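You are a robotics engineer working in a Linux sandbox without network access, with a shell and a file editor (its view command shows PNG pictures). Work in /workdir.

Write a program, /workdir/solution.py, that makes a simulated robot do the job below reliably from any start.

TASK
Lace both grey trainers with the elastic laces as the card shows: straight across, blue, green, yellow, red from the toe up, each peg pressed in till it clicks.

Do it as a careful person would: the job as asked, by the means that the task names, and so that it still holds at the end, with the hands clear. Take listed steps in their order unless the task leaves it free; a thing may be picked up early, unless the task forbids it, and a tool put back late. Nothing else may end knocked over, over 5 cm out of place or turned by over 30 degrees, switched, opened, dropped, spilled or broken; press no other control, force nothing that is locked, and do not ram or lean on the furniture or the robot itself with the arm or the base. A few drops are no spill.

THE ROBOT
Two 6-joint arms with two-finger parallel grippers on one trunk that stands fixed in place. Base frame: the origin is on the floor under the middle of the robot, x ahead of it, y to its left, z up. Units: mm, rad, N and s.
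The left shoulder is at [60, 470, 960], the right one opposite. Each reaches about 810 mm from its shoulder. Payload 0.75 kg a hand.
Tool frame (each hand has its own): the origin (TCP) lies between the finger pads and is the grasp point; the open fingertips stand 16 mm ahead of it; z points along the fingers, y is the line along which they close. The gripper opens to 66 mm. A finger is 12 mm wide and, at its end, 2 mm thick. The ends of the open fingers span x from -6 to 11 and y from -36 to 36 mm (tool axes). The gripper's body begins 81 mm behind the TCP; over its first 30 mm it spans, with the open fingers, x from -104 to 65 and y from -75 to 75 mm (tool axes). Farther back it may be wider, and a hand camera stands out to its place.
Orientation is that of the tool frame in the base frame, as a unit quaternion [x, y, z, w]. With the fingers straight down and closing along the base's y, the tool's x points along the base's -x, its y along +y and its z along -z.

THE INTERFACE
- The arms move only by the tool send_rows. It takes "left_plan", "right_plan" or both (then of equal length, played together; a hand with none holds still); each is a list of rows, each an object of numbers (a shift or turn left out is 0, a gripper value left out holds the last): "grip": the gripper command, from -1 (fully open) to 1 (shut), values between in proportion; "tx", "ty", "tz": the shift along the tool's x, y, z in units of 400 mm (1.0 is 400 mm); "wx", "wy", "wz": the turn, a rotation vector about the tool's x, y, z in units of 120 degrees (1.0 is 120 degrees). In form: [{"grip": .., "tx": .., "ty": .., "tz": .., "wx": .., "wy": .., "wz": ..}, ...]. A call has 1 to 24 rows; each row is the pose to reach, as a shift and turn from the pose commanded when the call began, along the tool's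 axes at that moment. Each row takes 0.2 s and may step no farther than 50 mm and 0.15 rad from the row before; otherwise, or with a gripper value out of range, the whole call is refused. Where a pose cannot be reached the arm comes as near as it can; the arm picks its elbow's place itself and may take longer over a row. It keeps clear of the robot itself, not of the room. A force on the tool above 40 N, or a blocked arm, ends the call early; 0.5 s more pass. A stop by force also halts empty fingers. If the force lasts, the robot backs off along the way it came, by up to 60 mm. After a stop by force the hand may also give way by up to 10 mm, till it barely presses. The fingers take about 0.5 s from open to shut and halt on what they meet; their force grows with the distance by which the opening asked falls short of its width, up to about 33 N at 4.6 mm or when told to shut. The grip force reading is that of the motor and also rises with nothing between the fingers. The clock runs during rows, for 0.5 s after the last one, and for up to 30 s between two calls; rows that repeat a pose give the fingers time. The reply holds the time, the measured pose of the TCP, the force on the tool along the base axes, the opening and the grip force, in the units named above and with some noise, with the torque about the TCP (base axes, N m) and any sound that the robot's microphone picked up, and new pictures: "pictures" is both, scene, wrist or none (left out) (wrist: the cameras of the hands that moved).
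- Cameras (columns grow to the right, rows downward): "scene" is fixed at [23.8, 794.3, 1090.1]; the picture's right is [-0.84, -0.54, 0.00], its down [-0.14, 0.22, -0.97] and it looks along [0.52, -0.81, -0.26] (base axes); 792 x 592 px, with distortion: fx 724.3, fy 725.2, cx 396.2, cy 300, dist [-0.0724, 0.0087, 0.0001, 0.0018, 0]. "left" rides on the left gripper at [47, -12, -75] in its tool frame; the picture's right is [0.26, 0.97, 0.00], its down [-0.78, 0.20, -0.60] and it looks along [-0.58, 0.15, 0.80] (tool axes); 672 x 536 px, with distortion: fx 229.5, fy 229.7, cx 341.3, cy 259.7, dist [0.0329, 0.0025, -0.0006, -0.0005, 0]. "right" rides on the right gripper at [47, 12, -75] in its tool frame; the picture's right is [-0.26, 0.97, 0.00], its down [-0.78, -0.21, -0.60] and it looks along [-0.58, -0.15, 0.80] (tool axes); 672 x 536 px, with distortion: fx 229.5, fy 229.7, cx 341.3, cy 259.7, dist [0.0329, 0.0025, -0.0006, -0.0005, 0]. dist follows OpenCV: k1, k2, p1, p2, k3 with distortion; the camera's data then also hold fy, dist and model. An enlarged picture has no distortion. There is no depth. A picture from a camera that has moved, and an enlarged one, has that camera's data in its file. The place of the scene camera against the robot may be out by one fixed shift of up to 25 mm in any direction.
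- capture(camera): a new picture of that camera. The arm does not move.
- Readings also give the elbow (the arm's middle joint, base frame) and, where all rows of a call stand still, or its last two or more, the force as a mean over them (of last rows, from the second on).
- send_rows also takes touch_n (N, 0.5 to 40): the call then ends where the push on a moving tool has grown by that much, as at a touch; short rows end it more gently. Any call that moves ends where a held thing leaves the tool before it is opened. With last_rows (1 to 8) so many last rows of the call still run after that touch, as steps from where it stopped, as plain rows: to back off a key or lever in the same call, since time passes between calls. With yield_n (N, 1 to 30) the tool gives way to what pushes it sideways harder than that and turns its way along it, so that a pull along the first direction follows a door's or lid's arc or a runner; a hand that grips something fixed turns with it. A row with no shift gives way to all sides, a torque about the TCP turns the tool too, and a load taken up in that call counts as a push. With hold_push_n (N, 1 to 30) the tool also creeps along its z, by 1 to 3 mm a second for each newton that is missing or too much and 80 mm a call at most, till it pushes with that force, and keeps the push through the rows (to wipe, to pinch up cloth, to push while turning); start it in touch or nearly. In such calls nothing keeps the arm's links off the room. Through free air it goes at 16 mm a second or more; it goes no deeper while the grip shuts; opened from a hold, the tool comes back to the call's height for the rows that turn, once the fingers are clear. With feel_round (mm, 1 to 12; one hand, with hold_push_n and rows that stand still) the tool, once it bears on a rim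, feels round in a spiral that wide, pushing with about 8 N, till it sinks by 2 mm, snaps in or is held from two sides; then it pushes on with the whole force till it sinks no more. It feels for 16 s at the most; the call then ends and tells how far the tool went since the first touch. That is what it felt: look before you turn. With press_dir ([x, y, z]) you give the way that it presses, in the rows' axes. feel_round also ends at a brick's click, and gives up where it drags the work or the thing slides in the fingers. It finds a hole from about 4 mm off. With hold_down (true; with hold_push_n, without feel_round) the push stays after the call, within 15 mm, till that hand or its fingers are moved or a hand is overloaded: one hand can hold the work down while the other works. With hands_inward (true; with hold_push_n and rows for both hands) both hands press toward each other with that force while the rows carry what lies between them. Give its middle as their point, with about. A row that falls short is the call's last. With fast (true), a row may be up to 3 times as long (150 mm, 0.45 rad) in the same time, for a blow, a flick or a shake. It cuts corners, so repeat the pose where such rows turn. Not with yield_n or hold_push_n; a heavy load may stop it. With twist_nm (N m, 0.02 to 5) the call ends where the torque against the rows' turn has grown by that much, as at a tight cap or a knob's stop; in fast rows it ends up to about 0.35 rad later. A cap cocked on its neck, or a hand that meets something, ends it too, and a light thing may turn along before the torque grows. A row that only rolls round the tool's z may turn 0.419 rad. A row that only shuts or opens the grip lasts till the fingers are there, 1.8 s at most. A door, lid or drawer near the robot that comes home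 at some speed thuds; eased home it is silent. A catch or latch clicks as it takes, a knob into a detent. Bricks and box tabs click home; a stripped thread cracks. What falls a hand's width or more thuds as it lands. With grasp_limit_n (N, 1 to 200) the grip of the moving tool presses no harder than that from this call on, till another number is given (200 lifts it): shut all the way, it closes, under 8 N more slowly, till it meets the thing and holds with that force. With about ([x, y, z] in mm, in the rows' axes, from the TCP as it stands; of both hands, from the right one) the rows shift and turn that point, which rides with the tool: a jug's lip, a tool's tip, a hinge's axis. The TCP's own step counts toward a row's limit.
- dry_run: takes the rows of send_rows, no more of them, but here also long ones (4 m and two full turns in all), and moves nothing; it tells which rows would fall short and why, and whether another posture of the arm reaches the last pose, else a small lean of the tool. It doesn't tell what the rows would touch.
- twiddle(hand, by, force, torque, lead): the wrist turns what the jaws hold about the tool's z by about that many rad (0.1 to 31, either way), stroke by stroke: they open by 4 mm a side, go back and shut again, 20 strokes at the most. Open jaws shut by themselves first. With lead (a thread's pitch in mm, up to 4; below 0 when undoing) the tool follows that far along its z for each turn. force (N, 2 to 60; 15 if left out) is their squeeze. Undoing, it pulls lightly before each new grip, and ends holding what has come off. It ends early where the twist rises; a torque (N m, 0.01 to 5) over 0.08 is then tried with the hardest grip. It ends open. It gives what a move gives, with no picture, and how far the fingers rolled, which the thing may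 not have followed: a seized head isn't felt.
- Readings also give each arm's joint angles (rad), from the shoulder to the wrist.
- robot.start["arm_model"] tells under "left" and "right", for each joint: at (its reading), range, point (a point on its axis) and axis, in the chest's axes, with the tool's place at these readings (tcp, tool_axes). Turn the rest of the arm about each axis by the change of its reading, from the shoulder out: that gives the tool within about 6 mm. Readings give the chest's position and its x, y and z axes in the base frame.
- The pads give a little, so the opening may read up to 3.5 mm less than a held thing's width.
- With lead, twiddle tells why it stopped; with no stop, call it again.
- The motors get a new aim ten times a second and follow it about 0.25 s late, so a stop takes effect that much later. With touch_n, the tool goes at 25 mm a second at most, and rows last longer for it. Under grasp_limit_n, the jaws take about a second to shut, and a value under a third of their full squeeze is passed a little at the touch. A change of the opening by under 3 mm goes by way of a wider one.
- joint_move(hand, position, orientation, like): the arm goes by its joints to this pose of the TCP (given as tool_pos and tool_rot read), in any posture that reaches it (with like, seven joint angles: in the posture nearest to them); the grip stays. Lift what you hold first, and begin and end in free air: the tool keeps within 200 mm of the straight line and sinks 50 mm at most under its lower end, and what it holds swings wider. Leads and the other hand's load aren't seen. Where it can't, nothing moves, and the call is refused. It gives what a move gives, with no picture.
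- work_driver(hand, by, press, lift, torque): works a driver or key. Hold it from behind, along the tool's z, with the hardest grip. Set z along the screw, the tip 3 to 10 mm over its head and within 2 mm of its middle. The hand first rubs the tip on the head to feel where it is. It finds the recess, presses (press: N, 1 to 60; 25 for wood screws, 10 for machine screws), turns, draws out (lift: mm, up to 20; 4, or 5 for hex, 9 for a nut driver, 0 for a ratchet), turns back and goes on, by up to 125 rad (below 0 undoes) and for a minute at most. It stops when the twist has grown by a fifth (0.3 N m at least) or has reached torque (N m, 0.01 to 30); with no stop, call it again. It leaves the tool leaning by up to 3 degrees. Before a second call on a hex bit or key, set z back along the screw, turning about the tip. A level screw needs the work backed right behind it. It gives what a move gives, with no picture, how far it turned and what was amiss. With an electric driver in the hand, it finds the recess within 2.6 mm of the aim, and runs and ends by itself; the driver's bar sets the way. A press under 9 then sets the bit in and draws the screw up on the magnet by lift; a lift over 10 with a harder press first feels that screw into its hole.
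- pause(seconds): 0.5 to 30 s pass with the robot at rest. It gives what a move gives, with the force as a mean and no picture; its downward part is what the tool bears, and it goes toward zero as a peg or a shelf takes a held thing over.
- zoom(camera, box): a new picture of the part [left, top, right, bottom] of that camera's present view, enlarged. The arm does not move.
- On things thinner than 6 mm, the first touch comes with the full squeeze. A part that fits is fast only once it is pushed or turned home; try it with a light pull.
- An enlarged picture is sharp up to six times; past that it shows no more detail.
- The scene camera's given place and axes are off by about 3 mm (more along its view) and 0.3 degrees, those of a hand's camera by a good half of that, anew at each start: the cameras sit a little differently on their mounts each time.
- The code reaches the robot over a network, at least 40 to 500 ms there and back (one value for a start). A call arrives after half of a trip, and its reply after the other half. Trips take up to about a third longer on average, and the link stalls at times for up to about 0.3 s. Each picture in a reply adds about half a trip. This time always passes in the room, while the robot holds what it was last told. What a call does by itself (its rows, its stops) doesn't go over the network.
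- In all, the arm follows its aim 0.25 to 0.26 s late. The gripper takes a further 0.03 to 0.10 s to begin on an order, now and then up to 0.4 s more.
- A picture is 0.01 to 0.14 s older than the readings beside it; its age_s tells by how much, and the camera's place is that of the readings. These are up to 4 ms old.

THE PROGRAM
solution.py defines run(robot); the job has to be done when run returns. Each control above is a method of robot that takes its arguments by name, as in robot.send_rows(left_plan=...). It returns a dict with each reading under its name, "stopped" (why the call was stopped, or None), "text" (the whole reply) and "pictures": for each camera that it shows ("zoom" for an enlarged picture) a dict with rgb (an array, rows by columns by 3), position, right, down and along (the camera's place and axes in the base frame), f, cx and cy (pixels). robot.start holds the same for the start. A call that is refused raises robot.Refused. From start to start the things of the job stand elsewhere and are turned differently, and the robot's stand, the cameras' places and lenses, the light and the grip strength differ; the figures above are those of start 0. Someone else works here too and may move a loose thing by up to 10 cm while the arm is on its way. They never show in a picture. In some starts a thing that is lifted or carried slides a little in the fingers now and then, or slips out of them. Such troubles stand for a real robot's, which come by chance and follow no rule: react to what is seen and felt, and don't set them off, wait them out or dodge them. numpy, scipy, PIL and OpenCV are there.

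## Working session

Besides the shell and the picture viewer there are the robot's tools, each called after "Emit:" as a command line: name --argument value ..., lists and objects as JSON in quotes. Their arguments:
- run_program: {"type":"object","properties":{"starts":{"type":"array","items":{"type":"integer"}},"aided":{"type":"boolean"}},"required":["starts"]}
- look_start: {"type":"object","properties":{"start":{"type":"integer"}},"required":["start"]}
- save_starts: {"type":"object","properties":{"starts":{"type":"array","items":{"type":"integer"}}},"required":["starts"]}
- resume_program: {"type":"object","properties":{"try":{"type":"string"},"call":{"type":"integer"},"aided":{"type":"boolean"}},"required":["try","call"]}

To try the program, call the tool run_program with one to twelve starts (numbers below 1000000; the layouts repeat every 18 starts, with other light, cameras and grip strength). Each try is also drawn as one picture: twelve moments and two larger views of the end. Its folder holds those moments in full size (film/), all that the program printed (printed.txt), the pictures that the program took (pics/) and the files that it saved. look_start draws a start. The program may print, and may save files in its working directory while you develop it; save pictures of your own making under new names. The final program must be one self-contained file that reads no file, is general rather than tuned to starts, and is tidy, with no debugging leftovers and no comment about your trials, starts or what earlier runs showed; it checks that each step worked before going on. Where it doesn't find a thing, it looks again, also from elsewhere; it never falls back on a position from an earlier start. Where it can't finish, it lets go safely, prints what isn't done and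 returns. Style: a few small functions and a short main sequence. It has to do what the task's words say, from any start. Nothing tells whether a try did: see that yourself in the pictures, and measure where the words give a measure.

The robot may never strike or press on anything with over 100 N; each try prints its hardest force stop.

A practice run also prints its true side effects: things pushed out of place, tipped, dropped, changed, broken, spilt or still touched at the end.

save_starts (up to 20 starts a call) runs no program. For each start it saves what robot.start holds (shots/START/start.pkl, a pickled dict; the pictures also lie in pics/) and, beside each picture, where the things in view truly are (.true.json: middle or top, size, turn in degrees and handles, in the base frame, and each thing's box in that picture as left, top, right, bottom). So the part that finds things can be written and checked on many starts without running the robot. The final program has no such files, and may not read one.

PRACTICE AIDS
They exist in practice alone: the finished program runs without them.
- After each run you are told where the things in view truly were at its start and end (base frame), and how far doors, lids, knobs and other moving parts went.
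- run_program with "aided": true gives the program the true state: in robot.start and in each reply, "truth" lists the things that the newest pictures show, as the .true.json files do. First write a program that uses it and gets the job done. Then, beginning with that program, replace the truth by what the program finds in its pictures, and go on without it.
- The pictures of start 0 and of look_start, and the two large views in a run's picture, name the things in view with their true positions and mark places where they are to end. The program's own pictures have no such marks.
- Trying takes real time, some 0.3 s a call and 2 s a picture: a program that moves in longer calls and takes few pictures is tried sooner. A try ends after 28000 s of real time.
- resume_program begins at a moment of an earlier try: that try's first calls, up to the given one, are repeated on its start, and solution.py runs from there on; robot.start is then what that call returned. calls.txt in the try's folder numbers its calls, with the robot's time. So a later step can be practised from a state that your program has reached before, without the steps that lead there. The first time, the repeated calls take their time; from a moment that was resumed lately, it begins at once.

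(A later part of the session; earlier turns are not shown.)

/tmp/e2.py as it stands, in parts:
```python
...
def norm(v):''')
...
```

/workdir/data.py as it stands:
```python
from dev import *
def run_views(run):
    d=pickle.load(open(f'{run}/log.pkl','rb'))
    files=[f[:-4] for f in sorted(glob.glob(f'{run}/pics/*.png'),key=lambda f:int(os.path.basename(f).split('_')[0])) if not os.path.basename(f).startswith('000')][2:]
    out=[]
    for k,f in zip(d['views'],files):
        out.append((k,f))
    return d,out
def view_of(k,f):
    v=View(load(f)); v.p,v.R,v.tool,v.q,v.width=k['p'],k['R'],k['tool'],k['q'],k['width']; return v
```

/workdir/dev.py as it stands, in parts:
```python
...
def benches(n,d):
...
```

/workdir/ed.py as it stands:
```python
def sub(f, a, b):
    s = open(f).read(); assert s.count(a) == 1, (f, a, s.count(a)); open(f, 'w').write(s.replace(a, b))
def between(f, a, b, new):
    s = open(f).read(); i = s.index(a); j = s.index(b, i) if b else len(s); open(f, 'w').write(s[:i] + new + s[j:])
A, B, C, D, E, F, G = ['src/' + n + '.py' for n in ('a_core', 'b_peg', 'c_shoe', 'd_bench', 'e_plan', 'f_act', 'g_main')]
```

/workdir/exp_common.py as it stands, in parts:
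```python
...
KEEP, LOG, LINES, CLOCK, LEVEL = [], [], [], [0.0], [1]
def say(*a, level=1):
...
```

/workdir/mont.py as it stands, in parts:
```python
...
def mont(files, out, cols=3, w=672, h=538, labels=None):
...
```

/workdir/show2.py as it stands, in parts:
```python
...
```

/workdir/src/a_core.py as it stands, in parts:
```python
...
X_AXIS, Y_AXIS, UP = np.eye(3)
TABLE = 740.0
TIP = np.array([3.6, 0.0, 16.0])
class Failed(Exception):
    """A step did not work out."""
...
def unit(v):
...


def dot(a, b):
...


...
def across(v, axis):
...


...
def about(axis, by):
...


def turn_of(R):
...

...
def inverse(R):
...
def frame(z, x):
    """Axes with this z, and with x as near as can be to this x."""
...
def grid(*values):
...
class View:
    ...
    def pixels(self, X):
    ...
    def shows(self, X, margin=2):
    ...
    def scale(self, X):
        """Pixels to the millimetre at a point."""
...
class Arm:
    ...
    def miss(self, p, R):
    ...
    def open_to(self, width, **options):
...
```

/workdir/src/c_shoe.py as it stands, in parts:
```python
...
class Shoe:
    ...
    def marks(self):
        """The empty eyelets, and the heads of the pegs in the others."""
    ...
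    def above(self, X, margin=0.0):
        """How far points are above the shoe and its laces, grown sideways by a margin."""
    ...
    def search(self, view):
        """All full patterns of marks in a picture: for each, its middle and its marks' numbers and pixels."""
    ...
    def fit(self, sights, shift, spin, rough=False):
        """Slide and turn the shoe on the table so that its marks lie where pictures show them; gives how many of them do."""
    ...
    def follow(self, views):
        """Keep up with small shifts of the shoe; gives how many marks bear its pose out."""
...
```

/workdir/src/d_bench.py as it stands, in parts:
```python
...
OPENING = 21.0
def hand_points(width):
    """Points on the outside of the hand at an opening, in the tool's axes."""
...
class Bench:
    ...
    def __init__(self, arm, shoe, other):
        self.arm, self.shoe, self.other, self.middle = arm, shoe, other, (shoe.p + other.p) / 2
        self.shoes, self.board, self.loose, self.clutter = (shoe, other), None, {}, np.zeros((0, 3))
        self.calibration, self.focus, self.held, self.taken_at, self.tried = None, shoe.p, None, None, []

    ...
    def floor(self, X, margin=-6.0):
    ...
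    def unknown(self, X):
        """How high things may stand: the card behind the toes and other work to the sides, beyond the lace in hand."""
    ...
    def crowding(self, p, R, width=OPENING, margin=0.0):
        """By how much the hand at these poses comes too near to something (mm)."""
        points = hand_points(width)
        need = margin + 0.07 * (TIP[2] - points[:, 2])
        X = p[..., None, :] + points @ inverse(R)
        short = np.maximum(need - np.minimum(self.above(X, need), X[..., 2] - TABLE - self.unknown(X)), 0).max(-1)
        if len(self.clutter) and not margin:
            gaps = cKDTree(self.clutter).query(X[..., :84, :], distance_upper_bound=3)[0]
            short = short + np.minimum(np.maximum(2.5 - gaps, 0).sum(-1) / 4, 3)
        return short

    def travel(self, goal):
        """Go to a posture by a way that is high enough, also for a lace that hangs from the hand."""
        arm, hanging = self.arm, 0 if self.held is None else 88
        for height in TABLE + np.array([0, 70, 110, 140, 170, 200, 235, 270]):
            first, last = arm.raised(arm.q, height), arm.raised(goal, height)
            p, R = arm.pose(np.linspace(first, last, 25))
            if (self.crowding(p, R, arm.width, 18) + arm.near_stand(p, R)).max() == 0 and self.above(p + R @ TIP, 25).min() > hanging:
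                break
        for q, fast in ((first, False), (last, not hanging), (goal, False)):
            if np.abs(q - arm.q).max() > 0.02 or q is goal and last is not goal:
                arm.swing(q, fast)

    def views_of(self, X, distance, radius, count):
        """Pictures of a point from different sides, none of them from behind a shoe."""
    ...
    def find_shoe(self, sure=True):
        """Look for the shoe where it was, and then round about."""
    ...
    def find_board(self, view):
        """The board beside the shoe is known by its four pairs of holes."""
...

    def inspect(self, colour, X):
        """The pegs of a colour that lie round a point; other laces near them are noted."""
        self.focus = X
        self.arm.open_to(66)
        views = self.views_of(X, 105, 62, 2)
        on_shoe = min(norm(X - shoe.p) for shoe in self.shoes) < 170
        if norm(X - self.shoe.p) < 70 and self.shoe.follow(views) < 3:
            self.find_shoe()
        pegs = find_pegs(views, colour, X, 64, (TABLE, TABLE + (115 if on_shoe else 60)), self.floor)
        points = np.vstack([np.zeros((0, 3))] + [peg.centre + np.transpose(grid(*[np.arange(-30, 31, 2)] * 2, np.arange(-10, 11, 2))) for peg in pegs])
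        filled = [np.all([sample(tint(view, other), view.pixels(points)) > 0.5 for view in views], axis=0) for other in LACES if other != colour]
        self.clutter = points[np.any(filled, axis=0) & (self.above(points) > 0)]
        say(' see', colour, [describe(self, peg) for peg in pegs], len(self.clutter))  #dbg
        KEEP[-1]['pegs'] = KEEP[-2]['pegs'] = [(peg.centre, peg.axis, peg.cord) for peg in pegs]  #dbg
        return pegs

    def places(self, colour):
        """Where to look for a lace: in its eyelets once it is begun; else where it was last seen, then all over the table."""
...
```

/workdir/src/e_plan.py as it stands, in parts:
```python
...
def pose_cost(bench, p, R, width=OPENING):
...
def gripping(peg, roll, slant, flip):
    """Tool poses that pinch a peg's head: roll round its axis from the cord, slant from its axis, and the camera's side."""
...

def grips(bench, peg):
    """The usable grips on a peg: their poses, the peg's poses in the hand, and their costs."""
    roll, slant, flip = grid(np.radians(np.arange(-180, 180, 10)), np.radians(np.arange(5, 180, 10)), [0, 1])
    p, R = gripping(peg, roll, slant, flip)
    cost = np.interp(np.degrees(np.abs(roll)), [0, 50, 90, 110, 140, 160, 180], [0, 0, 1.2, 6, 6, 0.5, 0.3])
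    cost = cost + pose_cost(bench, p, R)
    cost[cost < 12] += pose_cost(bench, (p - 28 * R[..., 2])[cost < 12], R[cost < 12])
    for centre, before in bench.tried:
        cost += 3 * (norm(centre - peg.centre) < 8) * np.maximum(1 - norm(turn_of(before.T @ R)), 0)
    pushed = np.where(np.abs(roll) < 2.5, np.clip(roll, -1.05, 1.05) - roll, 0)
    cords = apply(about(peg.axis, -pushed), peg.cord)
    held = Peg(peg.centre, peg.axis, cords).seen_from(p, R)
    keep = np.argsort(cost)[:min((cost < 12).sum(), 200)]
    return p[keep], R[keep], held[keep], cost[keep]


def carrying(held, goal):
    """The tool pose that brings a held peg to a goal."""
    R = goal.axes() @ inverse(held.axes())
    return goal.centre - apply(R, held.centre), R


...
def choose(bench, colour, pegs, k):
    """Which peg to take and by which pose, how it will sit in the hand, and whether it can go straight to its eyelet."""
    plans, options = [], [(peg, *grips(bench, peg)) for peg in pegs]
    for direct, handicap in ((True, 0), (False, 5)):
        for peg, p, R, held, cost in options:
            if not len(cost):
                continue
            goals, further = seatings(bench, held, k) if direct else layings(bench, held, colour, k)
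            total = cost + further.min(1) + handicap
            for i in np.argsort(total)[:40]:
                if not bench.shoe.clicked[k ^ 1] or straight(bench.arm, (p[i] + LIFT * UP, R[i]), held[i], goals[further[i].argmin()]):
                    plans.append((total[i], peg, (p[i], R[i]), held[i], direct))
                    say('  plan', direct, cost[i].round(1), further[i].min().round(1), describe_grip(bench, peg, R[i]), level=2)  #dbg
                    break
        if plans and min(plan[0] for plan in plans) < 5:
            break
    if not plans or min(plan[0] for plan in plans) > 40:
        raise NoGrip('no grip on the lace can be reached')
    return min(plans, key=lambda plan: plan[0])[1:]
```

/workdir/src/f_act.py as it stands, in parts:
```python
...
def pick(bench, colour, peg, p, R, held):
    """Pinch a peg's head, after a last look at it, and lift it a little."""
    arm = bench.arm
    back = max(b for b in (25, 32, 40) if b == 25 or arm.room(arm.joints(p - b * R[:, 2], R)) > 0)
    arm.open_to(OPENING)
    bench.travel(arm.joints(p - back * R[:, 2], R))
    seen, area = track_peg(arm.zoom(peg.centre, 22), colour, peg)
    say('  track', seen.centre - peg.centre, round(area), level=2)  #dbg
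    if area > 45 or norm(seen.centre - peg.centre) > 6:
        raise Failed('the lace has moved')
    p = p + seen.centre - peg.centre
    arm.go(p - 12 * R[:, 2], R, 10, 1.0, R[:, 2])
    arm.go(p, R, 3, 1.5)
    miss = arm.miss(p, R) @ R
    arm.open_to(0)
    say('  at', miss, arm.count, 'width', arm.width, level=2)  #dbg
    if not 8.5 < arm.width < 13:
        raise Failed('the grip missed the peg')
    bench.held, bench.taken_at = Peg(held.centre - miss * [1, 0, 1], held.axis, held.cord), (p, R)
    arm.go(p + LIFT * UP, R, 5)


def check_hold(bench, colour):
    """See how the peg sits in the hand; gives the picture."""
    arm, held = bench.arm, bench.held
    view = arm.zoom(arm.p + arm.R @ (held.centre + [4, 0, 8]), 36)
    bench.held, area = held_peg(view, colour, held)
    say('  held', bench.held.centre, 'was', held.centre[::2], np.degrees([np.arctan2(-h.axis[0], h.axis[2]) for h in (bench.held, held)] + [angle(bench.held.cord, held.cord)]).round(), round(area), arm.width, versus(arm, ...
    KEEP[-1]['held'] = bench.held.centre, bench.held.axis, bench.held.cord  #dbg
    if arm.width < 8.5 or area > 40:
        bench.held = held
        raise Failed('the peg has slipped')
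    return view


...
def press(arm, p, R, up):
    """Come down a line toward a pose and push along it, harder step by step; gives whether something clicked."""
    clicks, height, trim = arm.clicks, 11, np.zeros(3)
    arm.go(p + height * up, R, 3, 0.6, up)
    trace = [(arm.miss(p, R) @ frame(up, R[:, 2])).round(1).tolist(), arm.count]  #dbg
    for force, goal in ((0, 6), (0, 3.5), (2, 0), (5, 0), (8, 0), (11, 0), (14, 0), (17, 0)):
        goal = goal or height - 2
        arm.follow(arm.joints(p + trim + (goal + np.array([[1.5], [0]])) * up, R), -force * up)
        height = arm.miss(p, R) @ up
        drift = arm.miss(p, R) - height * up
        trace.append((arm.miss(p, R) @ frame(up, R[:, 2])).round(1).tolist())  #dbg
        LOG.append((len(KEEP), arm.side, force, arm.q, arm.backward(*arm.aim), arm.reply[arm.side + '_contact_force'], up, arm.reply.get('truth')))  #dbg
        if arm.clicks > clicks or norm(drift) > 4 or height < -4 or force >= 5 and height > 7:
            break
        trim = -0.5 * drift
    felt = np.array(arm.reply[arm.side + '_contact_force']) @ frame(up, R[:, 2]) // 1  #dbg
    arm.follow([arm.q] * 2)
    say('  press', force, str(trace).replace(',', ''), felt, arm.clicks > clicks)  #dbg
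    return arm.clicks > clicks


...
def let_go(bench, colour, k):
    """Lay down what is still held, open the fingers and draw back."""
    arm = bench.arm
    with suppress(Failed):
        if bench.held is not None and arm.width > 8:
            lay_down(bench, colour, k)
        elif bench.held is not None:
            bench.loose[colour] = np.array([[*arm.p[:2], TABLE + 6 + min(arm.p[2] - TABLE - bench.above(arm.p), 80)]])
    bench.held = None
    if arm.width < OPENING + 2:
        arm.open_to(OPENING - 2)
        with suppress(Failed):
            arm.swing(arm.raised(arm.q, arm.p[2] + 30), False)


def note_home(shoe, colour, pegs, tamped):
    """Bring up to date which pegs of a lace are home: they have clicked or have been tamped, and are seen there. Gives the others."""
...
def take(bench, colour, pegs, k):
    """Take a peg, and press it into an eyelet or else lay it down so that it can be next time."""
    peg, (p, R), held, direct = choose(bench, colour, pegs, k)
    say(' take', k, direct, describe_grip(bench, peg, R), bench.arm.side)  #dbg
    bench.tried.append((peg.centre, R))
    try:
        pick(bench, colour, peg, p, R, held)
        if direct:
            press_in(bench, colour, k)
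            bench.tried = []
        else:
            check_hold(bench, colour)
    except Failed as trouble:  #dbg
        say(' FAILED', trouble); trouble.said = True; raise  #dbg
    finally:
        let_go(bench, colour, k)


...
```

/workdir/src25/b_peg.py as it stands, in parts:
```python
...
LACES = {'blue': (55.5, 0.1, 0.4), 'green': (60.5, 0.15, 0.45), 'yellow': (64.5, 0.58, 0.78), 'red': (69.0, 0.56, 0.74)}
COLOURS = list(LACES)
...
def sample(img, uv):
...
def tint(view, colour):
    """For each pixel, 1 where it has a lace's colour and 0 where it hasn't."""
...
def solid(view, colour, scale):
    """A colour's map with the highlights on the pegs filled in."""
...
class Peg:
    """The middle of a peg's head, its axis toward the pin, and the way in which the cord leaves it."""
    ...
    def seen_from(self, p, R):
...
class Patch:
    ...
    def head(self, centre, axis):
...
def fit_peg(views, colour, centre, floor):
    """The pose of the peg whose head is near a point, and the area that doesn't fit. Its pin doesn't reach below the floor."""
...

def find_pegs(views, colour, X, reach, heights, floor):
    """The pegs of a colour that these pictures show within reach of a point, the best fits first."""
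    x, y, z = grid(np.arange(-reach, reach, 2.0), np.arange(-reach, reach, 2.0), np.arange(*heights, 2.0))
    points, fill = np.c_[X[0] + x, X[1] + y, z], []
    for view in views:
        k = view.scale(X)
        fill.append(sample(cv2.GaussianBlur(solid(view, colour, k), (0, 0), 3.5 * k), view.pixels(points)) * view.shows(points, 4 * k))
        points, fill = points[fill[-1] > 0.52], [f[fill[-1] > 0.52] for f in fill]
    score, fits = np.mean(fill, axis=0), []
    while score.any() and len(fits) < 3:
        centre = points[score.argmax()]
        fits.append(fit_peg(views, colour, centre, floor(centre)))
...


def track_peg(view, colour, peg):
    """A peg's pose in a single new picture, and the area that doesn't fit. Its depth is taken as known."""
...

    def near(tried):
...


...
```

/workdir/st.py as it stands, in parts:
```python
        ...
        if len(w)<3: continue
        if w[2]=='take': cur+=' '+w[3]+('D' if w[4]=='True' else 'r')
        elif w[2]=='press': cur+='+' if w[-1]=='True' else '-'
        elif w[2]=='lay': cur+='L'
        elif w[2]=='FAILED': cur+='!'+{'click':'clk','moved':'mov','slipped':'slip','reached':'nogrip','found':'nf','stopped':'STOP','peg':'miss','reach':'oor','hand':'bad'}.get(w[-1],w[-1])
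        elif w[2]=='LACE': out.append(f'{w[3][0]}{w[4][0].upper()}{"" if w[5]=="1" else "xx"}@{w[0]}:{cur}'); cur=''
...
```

```bash
cd /workdir && python3 show2.py 027 4 400 0 6:107-111,113 0:190-192 5:94-96 && grep -A1 " see " runs/027_start12/log.txt | sed -n 10,40p | cut -c1-200
```

```text
266 #52  see blue ['(-121 54 -71|-0.4 0.9 -0.2|0.9 0.4 -0.1)', '(-68 71 -72|-0.1 1.0 -0.2|-1.0 -0.1 0.0)'] 0
266 #52   plan True 6.9 38.5 roll -40 slant 105 flip 1 lean 50
--
310 #57  see blue ['(-62 208 -60|-0.0 -1.0 0.0|1.0 -0.0 -0.0)', '(-7 209 -60|0.0 -1.0 0.1|-1.0 -0.0 -0.0)'] 0
310 #57   plan True 0.9 0.0 roll 80 slant 55 flip 0 lean 38
--
364 #63  see blue ['(47 29 -2|-0.9 0.2 -0.4|-0.3 -1.0 0.0)', '(40 -25 -2|-0.3 -0.0 -0.9|-0.2 1.0 0.1)'] 0
364 #63   seated 0 True [0.3 0.8 0.6] 2.0
--
388 #67  see blue ['(40 -25 -2|-0.3 -0.0 -0.9|-0.2 1.0 0.1)', '(53 27 -4|-0.9 0.4 -0.3|-0.4 -0.9 -0.1)'] 0
388 #67   seated 0 True [0.2 0.6 0.6] 3.0
--
416 #71  see blue ['(39 -25 -2|-0.3 -0.0 -0.9|-0.2 1.0 0.1)', '(59 23 -6|-0.8 0.6 -0.3|-0.6 -0.8 0.1)'] 0
416 #71   seated 0 True [0.1 0.4 0.5] 2.0
--
445 #75  see blue ['(39 -25 -2|-0.3 -0.0 -0.9|-0.2 1.0 0.0)', '(57 25 -6|0.5 -0.4 -0.8|-0.6 -0.8 0.0)'] 0
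445 #75   seated 0 True [0.1 0.4 0.6] 2.0
--
503 #79  see blue ['(39 -25 -1|-0.3 -0.0 -1.0|0.7 0.7 -0.2)', '(39 25 -1|-0.3 0.0 -0.9|-0.2 -1.0 0.1)'] 0
503 #79   seated 0 True [ 0.1 -0.1  0.3] 2.0
--
512 #81  see green ['(53 309 -72|-0.4 0.9 0.0|-0.9 -0.4 -0.1)', '(-6 292 -71|-0.2 1.0 -0.0|1.0 0.2 -0.2)'] 0
512 #81   plan True 0.6 1000.0 roll -70 slant 75 flip 0 lean 21
--
566 #87  see green ['(11 33 7|0.6 0.0 -0.8|0.0 -1.0 -0.0)', '(14 -28 4|-0.3 0.2 -0.9|-0.1 1.0 0.2)', '(11 33 7|0.6 0.1 -0.8|0.0 -1.0 -0.1)'] 443
566 #87   seated 2 False [-4.5  2.6 -2.6] 48.0
--
600 #91  see green ['(14 29 4|-0.3 -0.2 -0.9|-0.0 -1.0 0.2)', '(14 -28 4|-0.3 0.2 -0.9|-0.1 1.0 0.2)'] 328
600 #91   seated 2 True [-0.7 -0.3 -0.3] 7.0
--
610 #93  see green ['(-191 131 -72|0.6 0.8 0.0|0.8 -0.6 0.0)', '(-143 93 -72|0.6 0.8 -0.0|-0.8 0.6 0.1)'] 0
```

View /workdir/v/a.png

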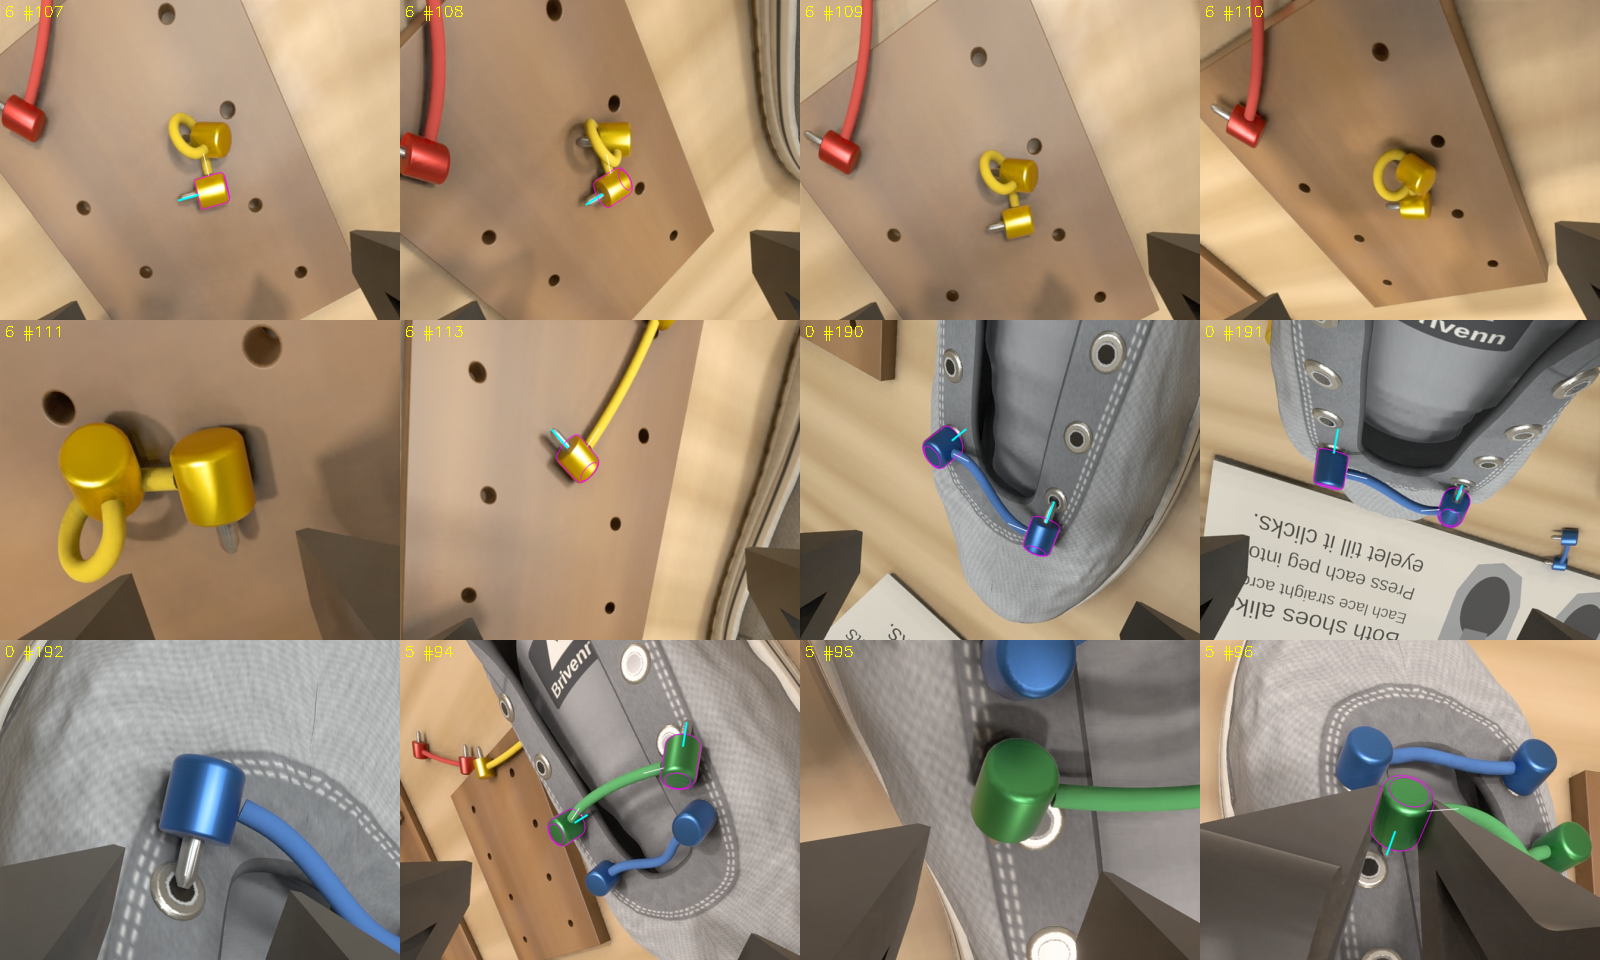

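```bash
cd /workdir && cat > t51.py <<'E'
from data import *
d,vs=run_views('runs/027_start0')
for i in range(38,172):
    k,f=vs[i]; v=view_of(k,f); X=v.tool[0]+v.tool[1]@np.array([3.6,33,12]); g=X+np.transpose(grid(*[np.arange(-10,11,2)]*3))
    if v.shows(X): print(i+1,'%.2f'%(sample(tint(v,'blue'),v.pixels(g))>0.5).mean(),end=' | ')
E
python3 t51.py; echo; grep -h "  at " runs/02[57]_start*/log.txt | sed 's/\[ */[/' | awk '$(NF-2)>=4 || $NF<8.5 || $NF>13' | cut -d' ' -f5-
```

```text
41 0.19 | 42 0.20 | 43 0.19 | 44 0.18 | 45 0.19 | 48 0.18 | 49 0.20 | 50 0.17 | 53 0.20 | 56 0.19 | 57 0.20 | 58 0.21 | 59 0.21 | 60 0.21 | 61 0.21 | 69 0.22 | 70 0.22 | 71 0.23 | 72 0.21 | 73 0.22 | 74 0.21 | 75 0.22 | 76 0.20 | 77 0.23 | 78 0.19 | 79 0.23 | 80 0.23 | 81 0.23 | 82 0.24 | 83 0.23 | 85 0.22 | 86 0.22 | 87 0.21 | 88 0.26 | 89 0.20 | 90 0.21 | 91 0.21 | 94 0.19 | 95 0.27 | 96 0.20 | 97 0.27 | 98 0.24 | 99 0.22 | 100 0.28 | 101 0.26 | 103 0.25 | 104 0.24 | 105 0.24 | 106 0.25 | 107 0.24 | 108 0.23 | 109 0.20 | 110 0.18 | 111 0.21 | 112 0.17 | 113 0.21 | 114 0.22 | 115 0.21 | 116 0.22 | 117 0.21 | 118 0.19 | 119 0.20 | 120 0.19 | 121 0.17 | 122 0.19 | 123 0.19 | 124 0.19 | 125 0.18 | 126 0.21 | 127 0.15 | 128 0.21 | 129 0.18 | 130 0.17 | 131 0.22 | 132 0.19 | 134 0.18 | 135 0.17 | 136 0.18 | 137 0.16 | 138 0.19 | 139 0.18 | 140 0.17 | 141 0.20 | 142 0.21 | 143 0.16 | 144 0.22 | 147 0.18 | 148 0.17 | 149 0.21 | 150 0.19 | 152 0.17 | 155 0.17 | 156 0.19 | 157 0.17 | 158 0.20 | 160 0.19 | 161 0.17 | 162 0.16 | 163 0.18 | 166 0.19 | 169 0.00 | 172 0.00 | 
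at [-5.4 -0.2 -4.9] 5 width 10.0
at [1.1 -1.5 -2.5] 5 width 10.4
at [-0.3 -1.4 -4.8] 5 width 10.6
at [-0.7  0.2 -0.1] 0 width 15.1
at [1.3  0.1 -1.4] 5 width 10.5
at [1.7 -0.5 -1.9] 5 width 10.9
at [-1.3 -0.5 -1.5] 5 width 10.7
at [-0.8 -0.6 -3. ] 5 width 10.6
at [-0.3 -0.7  0.4] 2 width 0.0
at [-0.5  1.4  0.1] 0 width 0.0
at [3.1 -2.4 -3.1] 5 width 10.7
at [-2.1  0.5 -1.1] 5 width 0.0
at [1.  -2.1 -2.9] 5 width 0.0
at [-1.1 -1.3 -1. ] 4 width 10.7
at [1.3  0.3 -2.7] 5 width 10.4
at [-1.5  2.1 -1. ] 5 width 10.7
at [1.  -0.5 -0.8] 0 width 15.3
at [-6.4 -1.3 -1.2] 5 width 0.1
at [0.3 1.3 0.2] 5 width 11.0
at [-1.5 -5.6  0.5] 5 width 0.8
at [2.  -0.7  0.1] 5 width 0.0
at [3.8  0.9 -3.7] 5 width 10.7
at [-0.  -1.5 -1.5] 5 width 10.6
at [2.6  0.3 -4. ] 5 width 10.6
at [0.5 -0.1 -1.2] 1 width 0.1
```

```bash
cd /workdir && python3 show2.py 027 4 400 0 0:50,163,166,167,168,169,170,171
```

```text
(no output)
```

View /workdir/v/a.png

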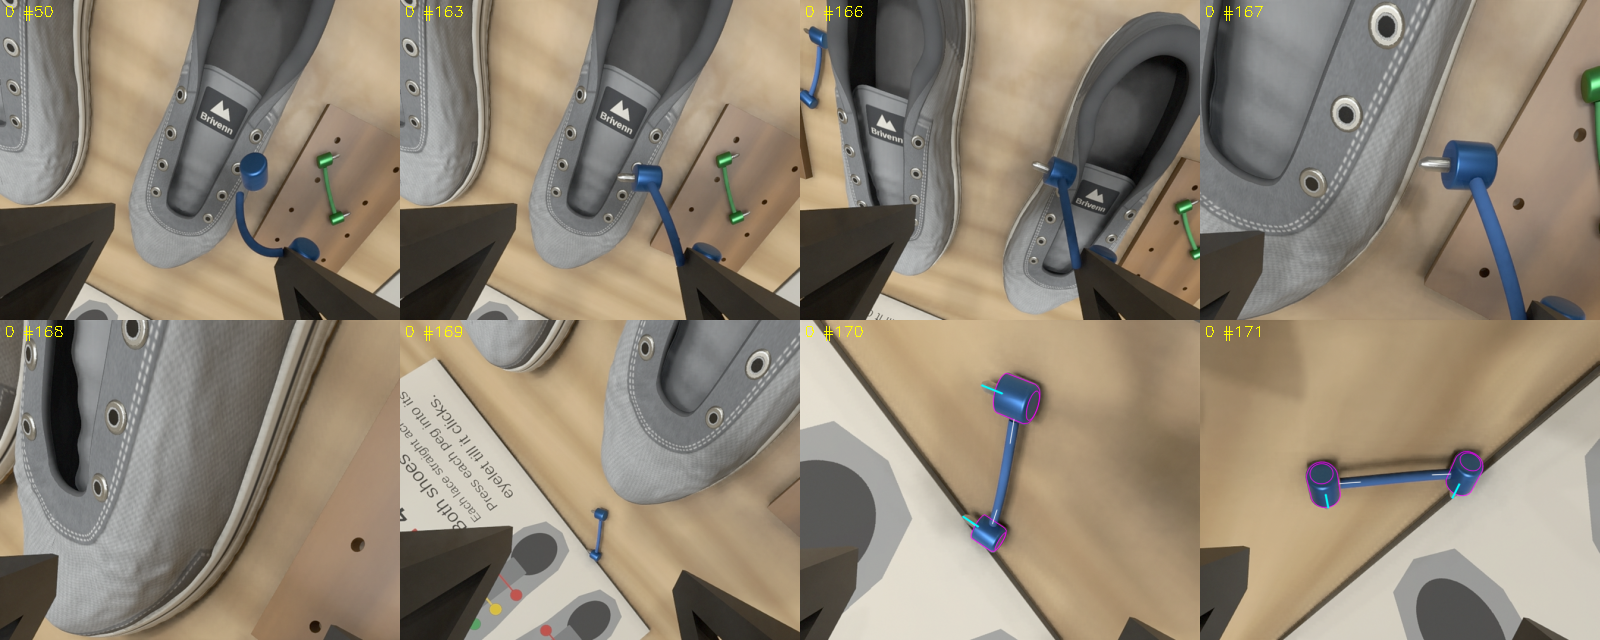

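```bash
cd /workdir && cat > /tmp/e3.py <<'E'
from ed import *
between(B, "def find_pegs(", "def track_peg(", '''def head_places(views, colour, X, reach, heights):
    """Roughly where these pictures show pegs' heads of a colour within reach of a point."""
    x, y, z = grid(np.arange(-reach, reach, 2.0), np.arange(-reach, reach, 2.0), np.arange(*heights, 2.0))
    points, fill = np.c_[X[0] + x, X[1] + y, z], []
    for view in views:
        k = view.scale(X)
        fill.append(sample(cv2.GaussianBlur(solid(view, colour, k), (0, 0), 3.5 * k), view.pixels(points)) * view.shows(points, 4 * k))
        points, fill = points[fill[-1] > 0.52], [f[fill[-1] > 0.52] for f in fill]
    score, places = np.mean(fill, axis=0), []
    while score.any() and len(places) < 3:
        places.append(points[score.argmax()])
        score = score * np.all([norm(np.cross(points - places[-1], unit(places[-1] - view.p))) > 9 for view in views], axis=0)
    return places


def cord_piece(views, colour, peg):
    """A piece of cord well clear of a peg, as a pose whose axis runs along it."""
    bends = np.transpose(grid(*[np.arange(-0.03, 0.031, 0.0015)] * 2)) @ frame(peg.cord, peg.axis).T[:2]
    along = np.arange(10, 29, 2.0)[:, None, None]
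    points = peg.centre + along * peg.cord + (along - 3) ** 2 * bends
    shown = sum(sample(cv2.GaussianBlur(tint(view, colour), (0, 0), view.scale(peg.centre)), view.pixels(points)).mean(0) for view in views)
    points = points[:, np.argmax(shown - 200 * dot(bends, bends))]
    way = unit(points[-1] - points[-5])
    return Peg(points[-3], way, across(UP, way))


''')
between(D, "        if len(self.clutter) and not margin:", "    def travel(", '''        for centre in self.clutter:
            short = short + 1.3 * np.maximum(7.5 - norm(X - centre).min(-1), 0)
        return short

''')
sub(D, "self.shoes, self.board, self.loose, self.clutter = (shoe, other), None, {}, np.zeros((0, 3))", "self.shoes, self.board, self.loose, self.clutter, self.views = (shoe, other), None, {}, [], []")
between(D, "    def inspect(", "        say(' see'", '''    def inspect(self, colour, X):
        """The pegs of a colour that lie round a point, the best fits first; all loose heads there are noted."""
        self.focus, self.clutter = X, []
        self.arm.open_to(66)
        self.views = views = self.views_of(X, 105, 62, 2)
        if norm(X - self.shoe.p) < 70 and self.shoe.follow(views) < 3:
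            self.find_shoe()
        heights = TABLE, TABLE + (115 if min(norm(X - shoe.p) for shoe in self.shoes) < 170 else 60)
        places = {each: head_places(views, each, X, 64, heights) for each in LACES}
        fits = sorted((fit_peg(views, colour, centre, self.floor(centre)) for centre in places[colour]), key=lambda fit: fit[1])
        pegs = []
        for peg, area in fits:
            if area < 45 and all(norm(peg.centre - other.centre) > 8 for other in pegs):
                pegs.append(peg)
        known = np.vstack([shoe.marks()[shoe.clicked] for shoe in self.shoes] + [peg.centre for peg in pegs] + [np.zeros(3)])
        self.clutter = [centre for centre in sum(places.values(), []) if norm(known - centre).min() > 8 and self.above(centre) > 0]
''')
between(E, "def grips(bench, peg):", "def carrying(", '''def usable(bench, peg, p, R, cost):
    """The cheapest of some grips for a peg: their poses, the peg's poses in the hand, and their costs."""
    cost = cost + pose_cost(bench, p, R)
    cost[cost < 12] += pose_cost(bench, (p - 28 * R[..., 2])[cost < 12], R[cost < 12])
    for centre, before in bench.tried:
        cost += 3 * (norm(centre - peg.centre) < 8) * np.maximum(1 - norm(turn_of(before.T @ R)), 0)
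    keep = np.argsort(cost)[:min((cost < 12).sum(), 200)]
    return p[keep], R[keep], peg.seen_from(p, R)[keep], cost[keep]


def head_grips(bench, peg):
    """Grips on a peg's head. A finger that comes down on the cord rolls the peg."""
    roll, slant, flip = grid(np.radians(np.arange(-180, 180, 10)), np.radians(np.arange(5, 180, 10)), [0, 1])
    rolled = np.where(np.abs(roll) < 2.5, roll - np.clip(roll, -1.05, 1.05), 0)
    cost = np.interp(np.degrees(np.abs(roll)), [0, 50, 90, 110, 140, 160, 180], [0, 0, 1.2, 6, 6, 0.5, 0.3])
    return usable(bench, Peg(peg.centre, peg.axis, about(peg.axis, rolled) @ peg.cord), *gripping(peg, roll, slant, flip), cost)


def cord_grips(bench, colour, peg):
    """Grips on the cord near a peg."""
    piece = cord_piece(bench.views, colour, peg)
    piece.centre[2] -= np.clip(bench.above(piece.centre) - 4, -3, 2.5)
    roll, slant, flip = grid(np.radians(np.arange(-50, 51, 10)), np.radians(np.arange(30, 151, 10)), [0, 1])
    return usable(bench, peg, *gripping(piece, np.pi + roll, slant, flip), 2 * roll ** 2)


def by_cord(held):
    return norm(held.centre - TIP) > 12


''')
between(E, "    plans, options = [],", "            if not len(cost):", '''    heads, plans = [(peg, *head_grips(bench, peg)) for peg in pegs], []
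    for direct, handicap, options in ((True, 0, heads), (False, 5, heads), (False, 11, ((peg, *cord_grips(bench, colour, peg)) for peg in pegs))):
        if plans and min(plan[0] for plan in plans) < handicap:
            break
        for peg, p, R, held, cost in options:
''')
sub(E, """        if plans and min(plan[0] for plan in plans) < 5:
            break
""", "")
sub(E, "say('  plan', direct,", "say('  plan', handicap,")
sub(F, '''    """Pinch a peg's head, after a last look at it, and lift it a little."""''', '''    """Pinch a peg's head or its cord, after a last look at it, and lift it a little."""''')
sub(F, """    arm.open_to(0)
    say('  at', miss, arm.count, 'width', arm.width, level=2)  #dbg
    if not 8.5 < arm.width < 13:
""", """    if abs(miss[1]) > 3:
        say('  at', miss)  #dbg
        raise Failed('something is in the way of a finger')
    arm.open_to(0)
    say('  at', miss, arm.count, 'width', arm.width, level=2)  #dbg
    if not (1 < arm.width < 5 if by_cord(held) else 8.5 < arm.width < 13):
""")
sub(F, "force >= 5 and height > 7:", "force >= 8 and height > 7.2:")
sub(F, "if bench.held is not None and arm.width > 8:", "if bench.held is not None and arm.width > 1:")
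sub(F, """        else:
            check_hold(bench, colour)
""", """        elif not by_cord(held):
            check_hold(bench, colour)
""")
sub(F, "say(' take', k, direct,", "say(' take', k, 'cord' if by_cord(held) else direct,")
sub('st.py', "('D' if w[4]=='True' else 'r')", "{'True':'D','False':'r','cord':'c'}[w[4]]")
sub('st.py', "elif w[2]=='lay': cur+='L'", "elif w[2]=='lay': cur+='L'\n        elif w[2]=='tamp': cur+=' '+w[3]+'T'")
E
python3 /tmp/e3.py && cat > t52.py <<'E'
from data import *
import time
LEVEL[0]=2; ims=[]
for run,n,side,i,k in (('027',0,'left',37,1),('027',6,'right',108,5),('025',5,'right',215,6),('025',12,'right',232,6),('027',12,'right',52,0),('027',12,'right',57,0)):
    d,vs=run_views(f'runs/{run}_start{n}'); B=benches(n,d)[side]; colour=COLOURS[k//2]
    views=[view_of(*vs[j]) for j in (i-2,i-1)]; X=vs[i-1][0]['args'][0]
    B.shoe.clicked[:k//2*2]=True; B.other.clicked[:k//2*2]=True
    if X[2]>790:
        B.shoe.clicked[k^1]=True
        if n==12: B.shoe.clicked[2:5]=False
        B.shoe.fit([(views[0],*B.shoe.search(views[0])[0][1:])],300,1,rough=True)
    for kk,f in vs:
        if kk['side']==side and 'survey' in kk['by']+['survey']*('overlook' in kk['by']) and B.board is None: B.find_board(view_of(kk,f))
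    B.views_of=lambda *a: views; B.arm.open_to=lambda *a: None
    t=time.time(); pegs=B.inspect(colour,X); print('t',time.time()-t,[c-B.shoe.p for c in B.clutter])
    free=note_home(B.shoe,colour,pegs,[])
    try: pl=choose(B,colour,free,k); print('->',pl[-1],by_cord(pl[2]),time.time()-t)
    except Failed as e: print(e)
    for v in views:
        im=v.rgb.copy()
        for g in pegs:
            c=cord_piece(views,colour,g); cv2.polylines(im,[v.pixels(c.centre+np.outer([-4,4],c.axis)).astype(np.int32)],False,(255,255,255),3)
        for c in B.clutter: cv2.circle(im,tuple(v.pixels(c).astype(int)),int(7*v.scale(c)),(0,255,255),2)
        ims.append(im)
    print('cord heights',[B.above(cord_piece(views,colour,g).centre).round(1) for g in pegs])
mont(ims,'v/a.png',4,400,320,['']*len(ims))
E
python3 t52.py 2>&1 | grep -v "  shoe"
```

```text
0 #0 board 7 [-10.66 138.52 -66.6 ]
0 #0  see blue ['(-85 202 -72|0.9 -0.3 0.0|0.3 0.8 0.5)', '(-67 255 -72|1.0 -0.3 0.0|-0.3 -0.9 -0.3)'] 1
Traceback (most recent call last):
  File "/workdir/t52.py", line 15, in <module>
    t=time.time(); pegs=B.inspect(colour,X); print('t',time.time()-t,[c-B.shoe.p for c in B.clutter])
                        ~~~~~~~~~^^^^^^^^^^
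  File "<string>", line 169, in inspect
IndexError: list index out of range
```

View /workdir/v/a.png

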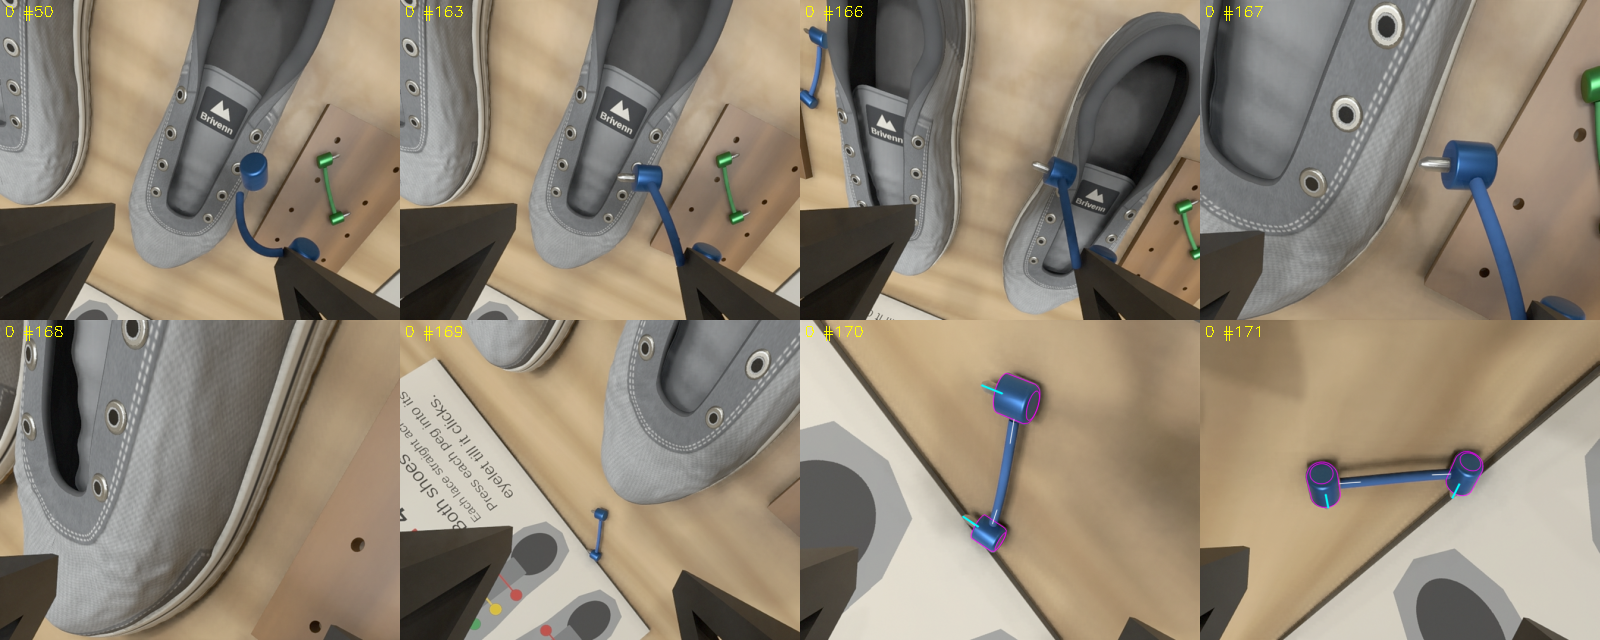

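```bash
cd /workdir && python3 - <<'E'
from ed import *
between(D, "        short = np.maximum(need", "    def travel(", '''        return np.maximum(need - np.minimum(self.above(X, need), X[..., 2] - TABLE - self.unknown(X)), 0).max(-1)

''')
between(D, "        known = np.vstack(", "        say(' see'", '''        others = [centre for centre in sum(places.values(), []) if self.above(centre) > 0 and all(norm(centre - peg.centre) > 8 for peg in pegs)]
        self.clutter = others + [peg.centre for peg in pegs]
''')
sub(D, "self.focus, self.clutter = X, []", "self.focus = X")
sub(D, "all loose heads there are noted", "the heads of other laces there are noted too")
sub(E, """    for centre, before in bench.tried:
""", """    fingers = p[:, None] + hand_points(OPENING)[:84] @ inverse(R)
    for centre in bench.clutter:
        cost += 2 * np.maximum(7.5 - norm(fingers - centre).min(1), 0)
    for centre, before in bench.tried:
""")
sub('t52.py', "LEVEL[0]=2;", "LEVEL[0]=2; KEEP+=[{},{}];")
E
python3 t52.py 2>&1 | grep -v "  shoe"
```

```text
0 #2 board 7 [-10.66 138.52 -66.6 ]
0 #2  see blue ['(-85 202 -72|0.9 -0.3 0.0|0.3 0.8 0.5)', '(-67 255 -72|1.0 -0.3 0.0|-0.3 -0.9 -0.3)'] 3
t 0.7084956169128418 [array([-55.75, 267.69, -72.6 ]), array([-83.07, 201.97, -73.14]), array([-65.  , 254.97, -73.09])]
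0 #2   plan 0 11.7 8.8 roll -150 slant 75 flip 0 lean 35
0 #2   plan 0 11.8 55.6 roll 80 slant 85 flip 0 lean 9
0 #2   plan 5 9.9 1000.0 roll -160 slant 95 flip 0 lean 41
0 #2   plan 5 11.6 1.7 roll 70 slant 95 flip 0 lean 5
0 #2   plan 11 0.0 1000.0 roll -80 slant 91 flip 0 lean 39
0 #2   plan 11 3.9 0.0 roll 70 slant 91 flip 0 lean 3
-> False True 0.986630916595459
cord heights [np.float64(15.4), np.float64(-3.4)]
0 #2 board 6 [  22.92 -163.77  -66.59]
0 #2  see yellow ['(-11 149 -60|-0.3 1.0 -0.0|-1.0 -0.3 0.1)'] 4
t 1.4579558372497559 [array([ -27.44, -143.46,  -54.59]), array([ -67.44, -195.46,  -58.59]), array([ -71.44, -187.46,  -60.59]), array([  -9.72, -148.63,  -59.84])]
0 #2   plan 0 3.8 1000.0 roll 80 slant 85 flip 0 lean 16
0 #2   plan 5 3.8 1000.0 roll 80 slant 85 flip 0 lean 16
0 #2   plan 11 0.0 1000.0 roll 94 slant 89 flip 1 lean 2
no grip on the lace can be reached
cord heights [np.float64(14.4)]
0 #2 board 8 [ -14.56 -173.99  -66.57]
0 #2  see red ['(-36 -33 11|-0.2 0.6 -0.8|0.9 0.4 0.1)', '(18 -8 -10|-0.8 0.6 -0.2|-0.5 -0.6 0.6)'] 2
t 1.146881341934204 [array([-37.98,  30.57,  11.31]), array([17.76,  9.37, -9.77])]
0 #2   seated 7 True [-0.35 -0.33  0.47] 4.0
0 #2   plan 11 5.6 1.1 roll 108 slant 109 flip 1 lean 36
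-> False True 1.3110640048980713
cord heights [np.float64(-1.4), np.float64(8.8)]
0 #2 board 5 None
0 #2 board 5 None
0 #2 board 7 [ -50.42 -177.83  -66.62]
0 #2  see red ['(-36 -33 13|-0.3 0.6 -0.8|0.9 0.4 -0.0)', '(14 4 -6|-0.7 0.6 -0.3|-0.6 -0.5 0.6)'] 5
t 0.8719432353973389 [array([ 26.24, -30.65,   5.38]), array([26.24, 13.35,  9.38]), array([ 26.24, -16.65,  11.38]), array([-30.79,  37.67,  12.39]), array([13.48, -6.01, -6.33])]
0 #2   seated 7 True [ 0.37 -0.35 -0.69] 10.0
0 #2   plan 5 10.2 3.7 roll 150 slant 105 flip 0 lean 40
0 #2   plan 11 0.5 1.1 roll 103 slant 93 flip 0 lean 36
-> False True 0.9893460273742676
cord heights [np.float64(10.1), np.float64(19.3)]
0 #2 board 5 None
0 #2 board 5 None
0 #2 board 7 [ -62.73 -177.39  -66.64]
0 #2  see blue ['(-121 54 -71|-0.4 0.9 -0.2|0.9 0.4 -0.1)', '(-68 71 -72|-0.1 1.0 -0.2|-1.0 -0.1 0.0)'] 3
t 0.5854895114898682 [array([-143.55,  -87.66,  -72.64]), array([-122.71,  -48.98,  -71.55]), array([-70.69, -68.08, -71.95])]
0 #2   plan 0 6.9 38.5 roll -40 slant 105 flip 1 lean 50
0 #2   plan 0 1.3 5.3 roll 90 slant 85 flip 1 lean 7
0 #2   plan 5 0.6 3.7 roll -70 slant 105 flip 0 lean 29
0 #2   plan 5 0.9 1.5 roll 80 slant 95 flip 0 lean 21
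-> True False 0.7342696189880371
cord heights [np.float64(5.9), np.float64(7.3)]
0 #2 board 5 None
0 #2 board 5 None
0 #2 board 7 [ -62.73 -177.39  -66.64]
0 #2  see blue ['(-63 208 -60|-0.0 -1.0 0.0|1.0 -0.0 -0.0)', '(-7 209 -60|0.0 -1.0 0.1|-1.0 -0.0 -0.0)'] 3
t 0.5119528770446777 [array([ -45.76, -148.52,  -56.64]), array([ -70.64, -205.22,  -59.56]), array([ -15.1 , -208.27,  -59.47])]
0 #2   plan 0 0.9 0.0 roll 80 slant 55 flip 0 lean 38
0 #2   plan 0 0.6 1000.0 roll -70 slant 85 flip 1 lean 20
-> True False 0.6897516250610352
cord heights [np.float64(6.9), np.float64(7.0)]
```

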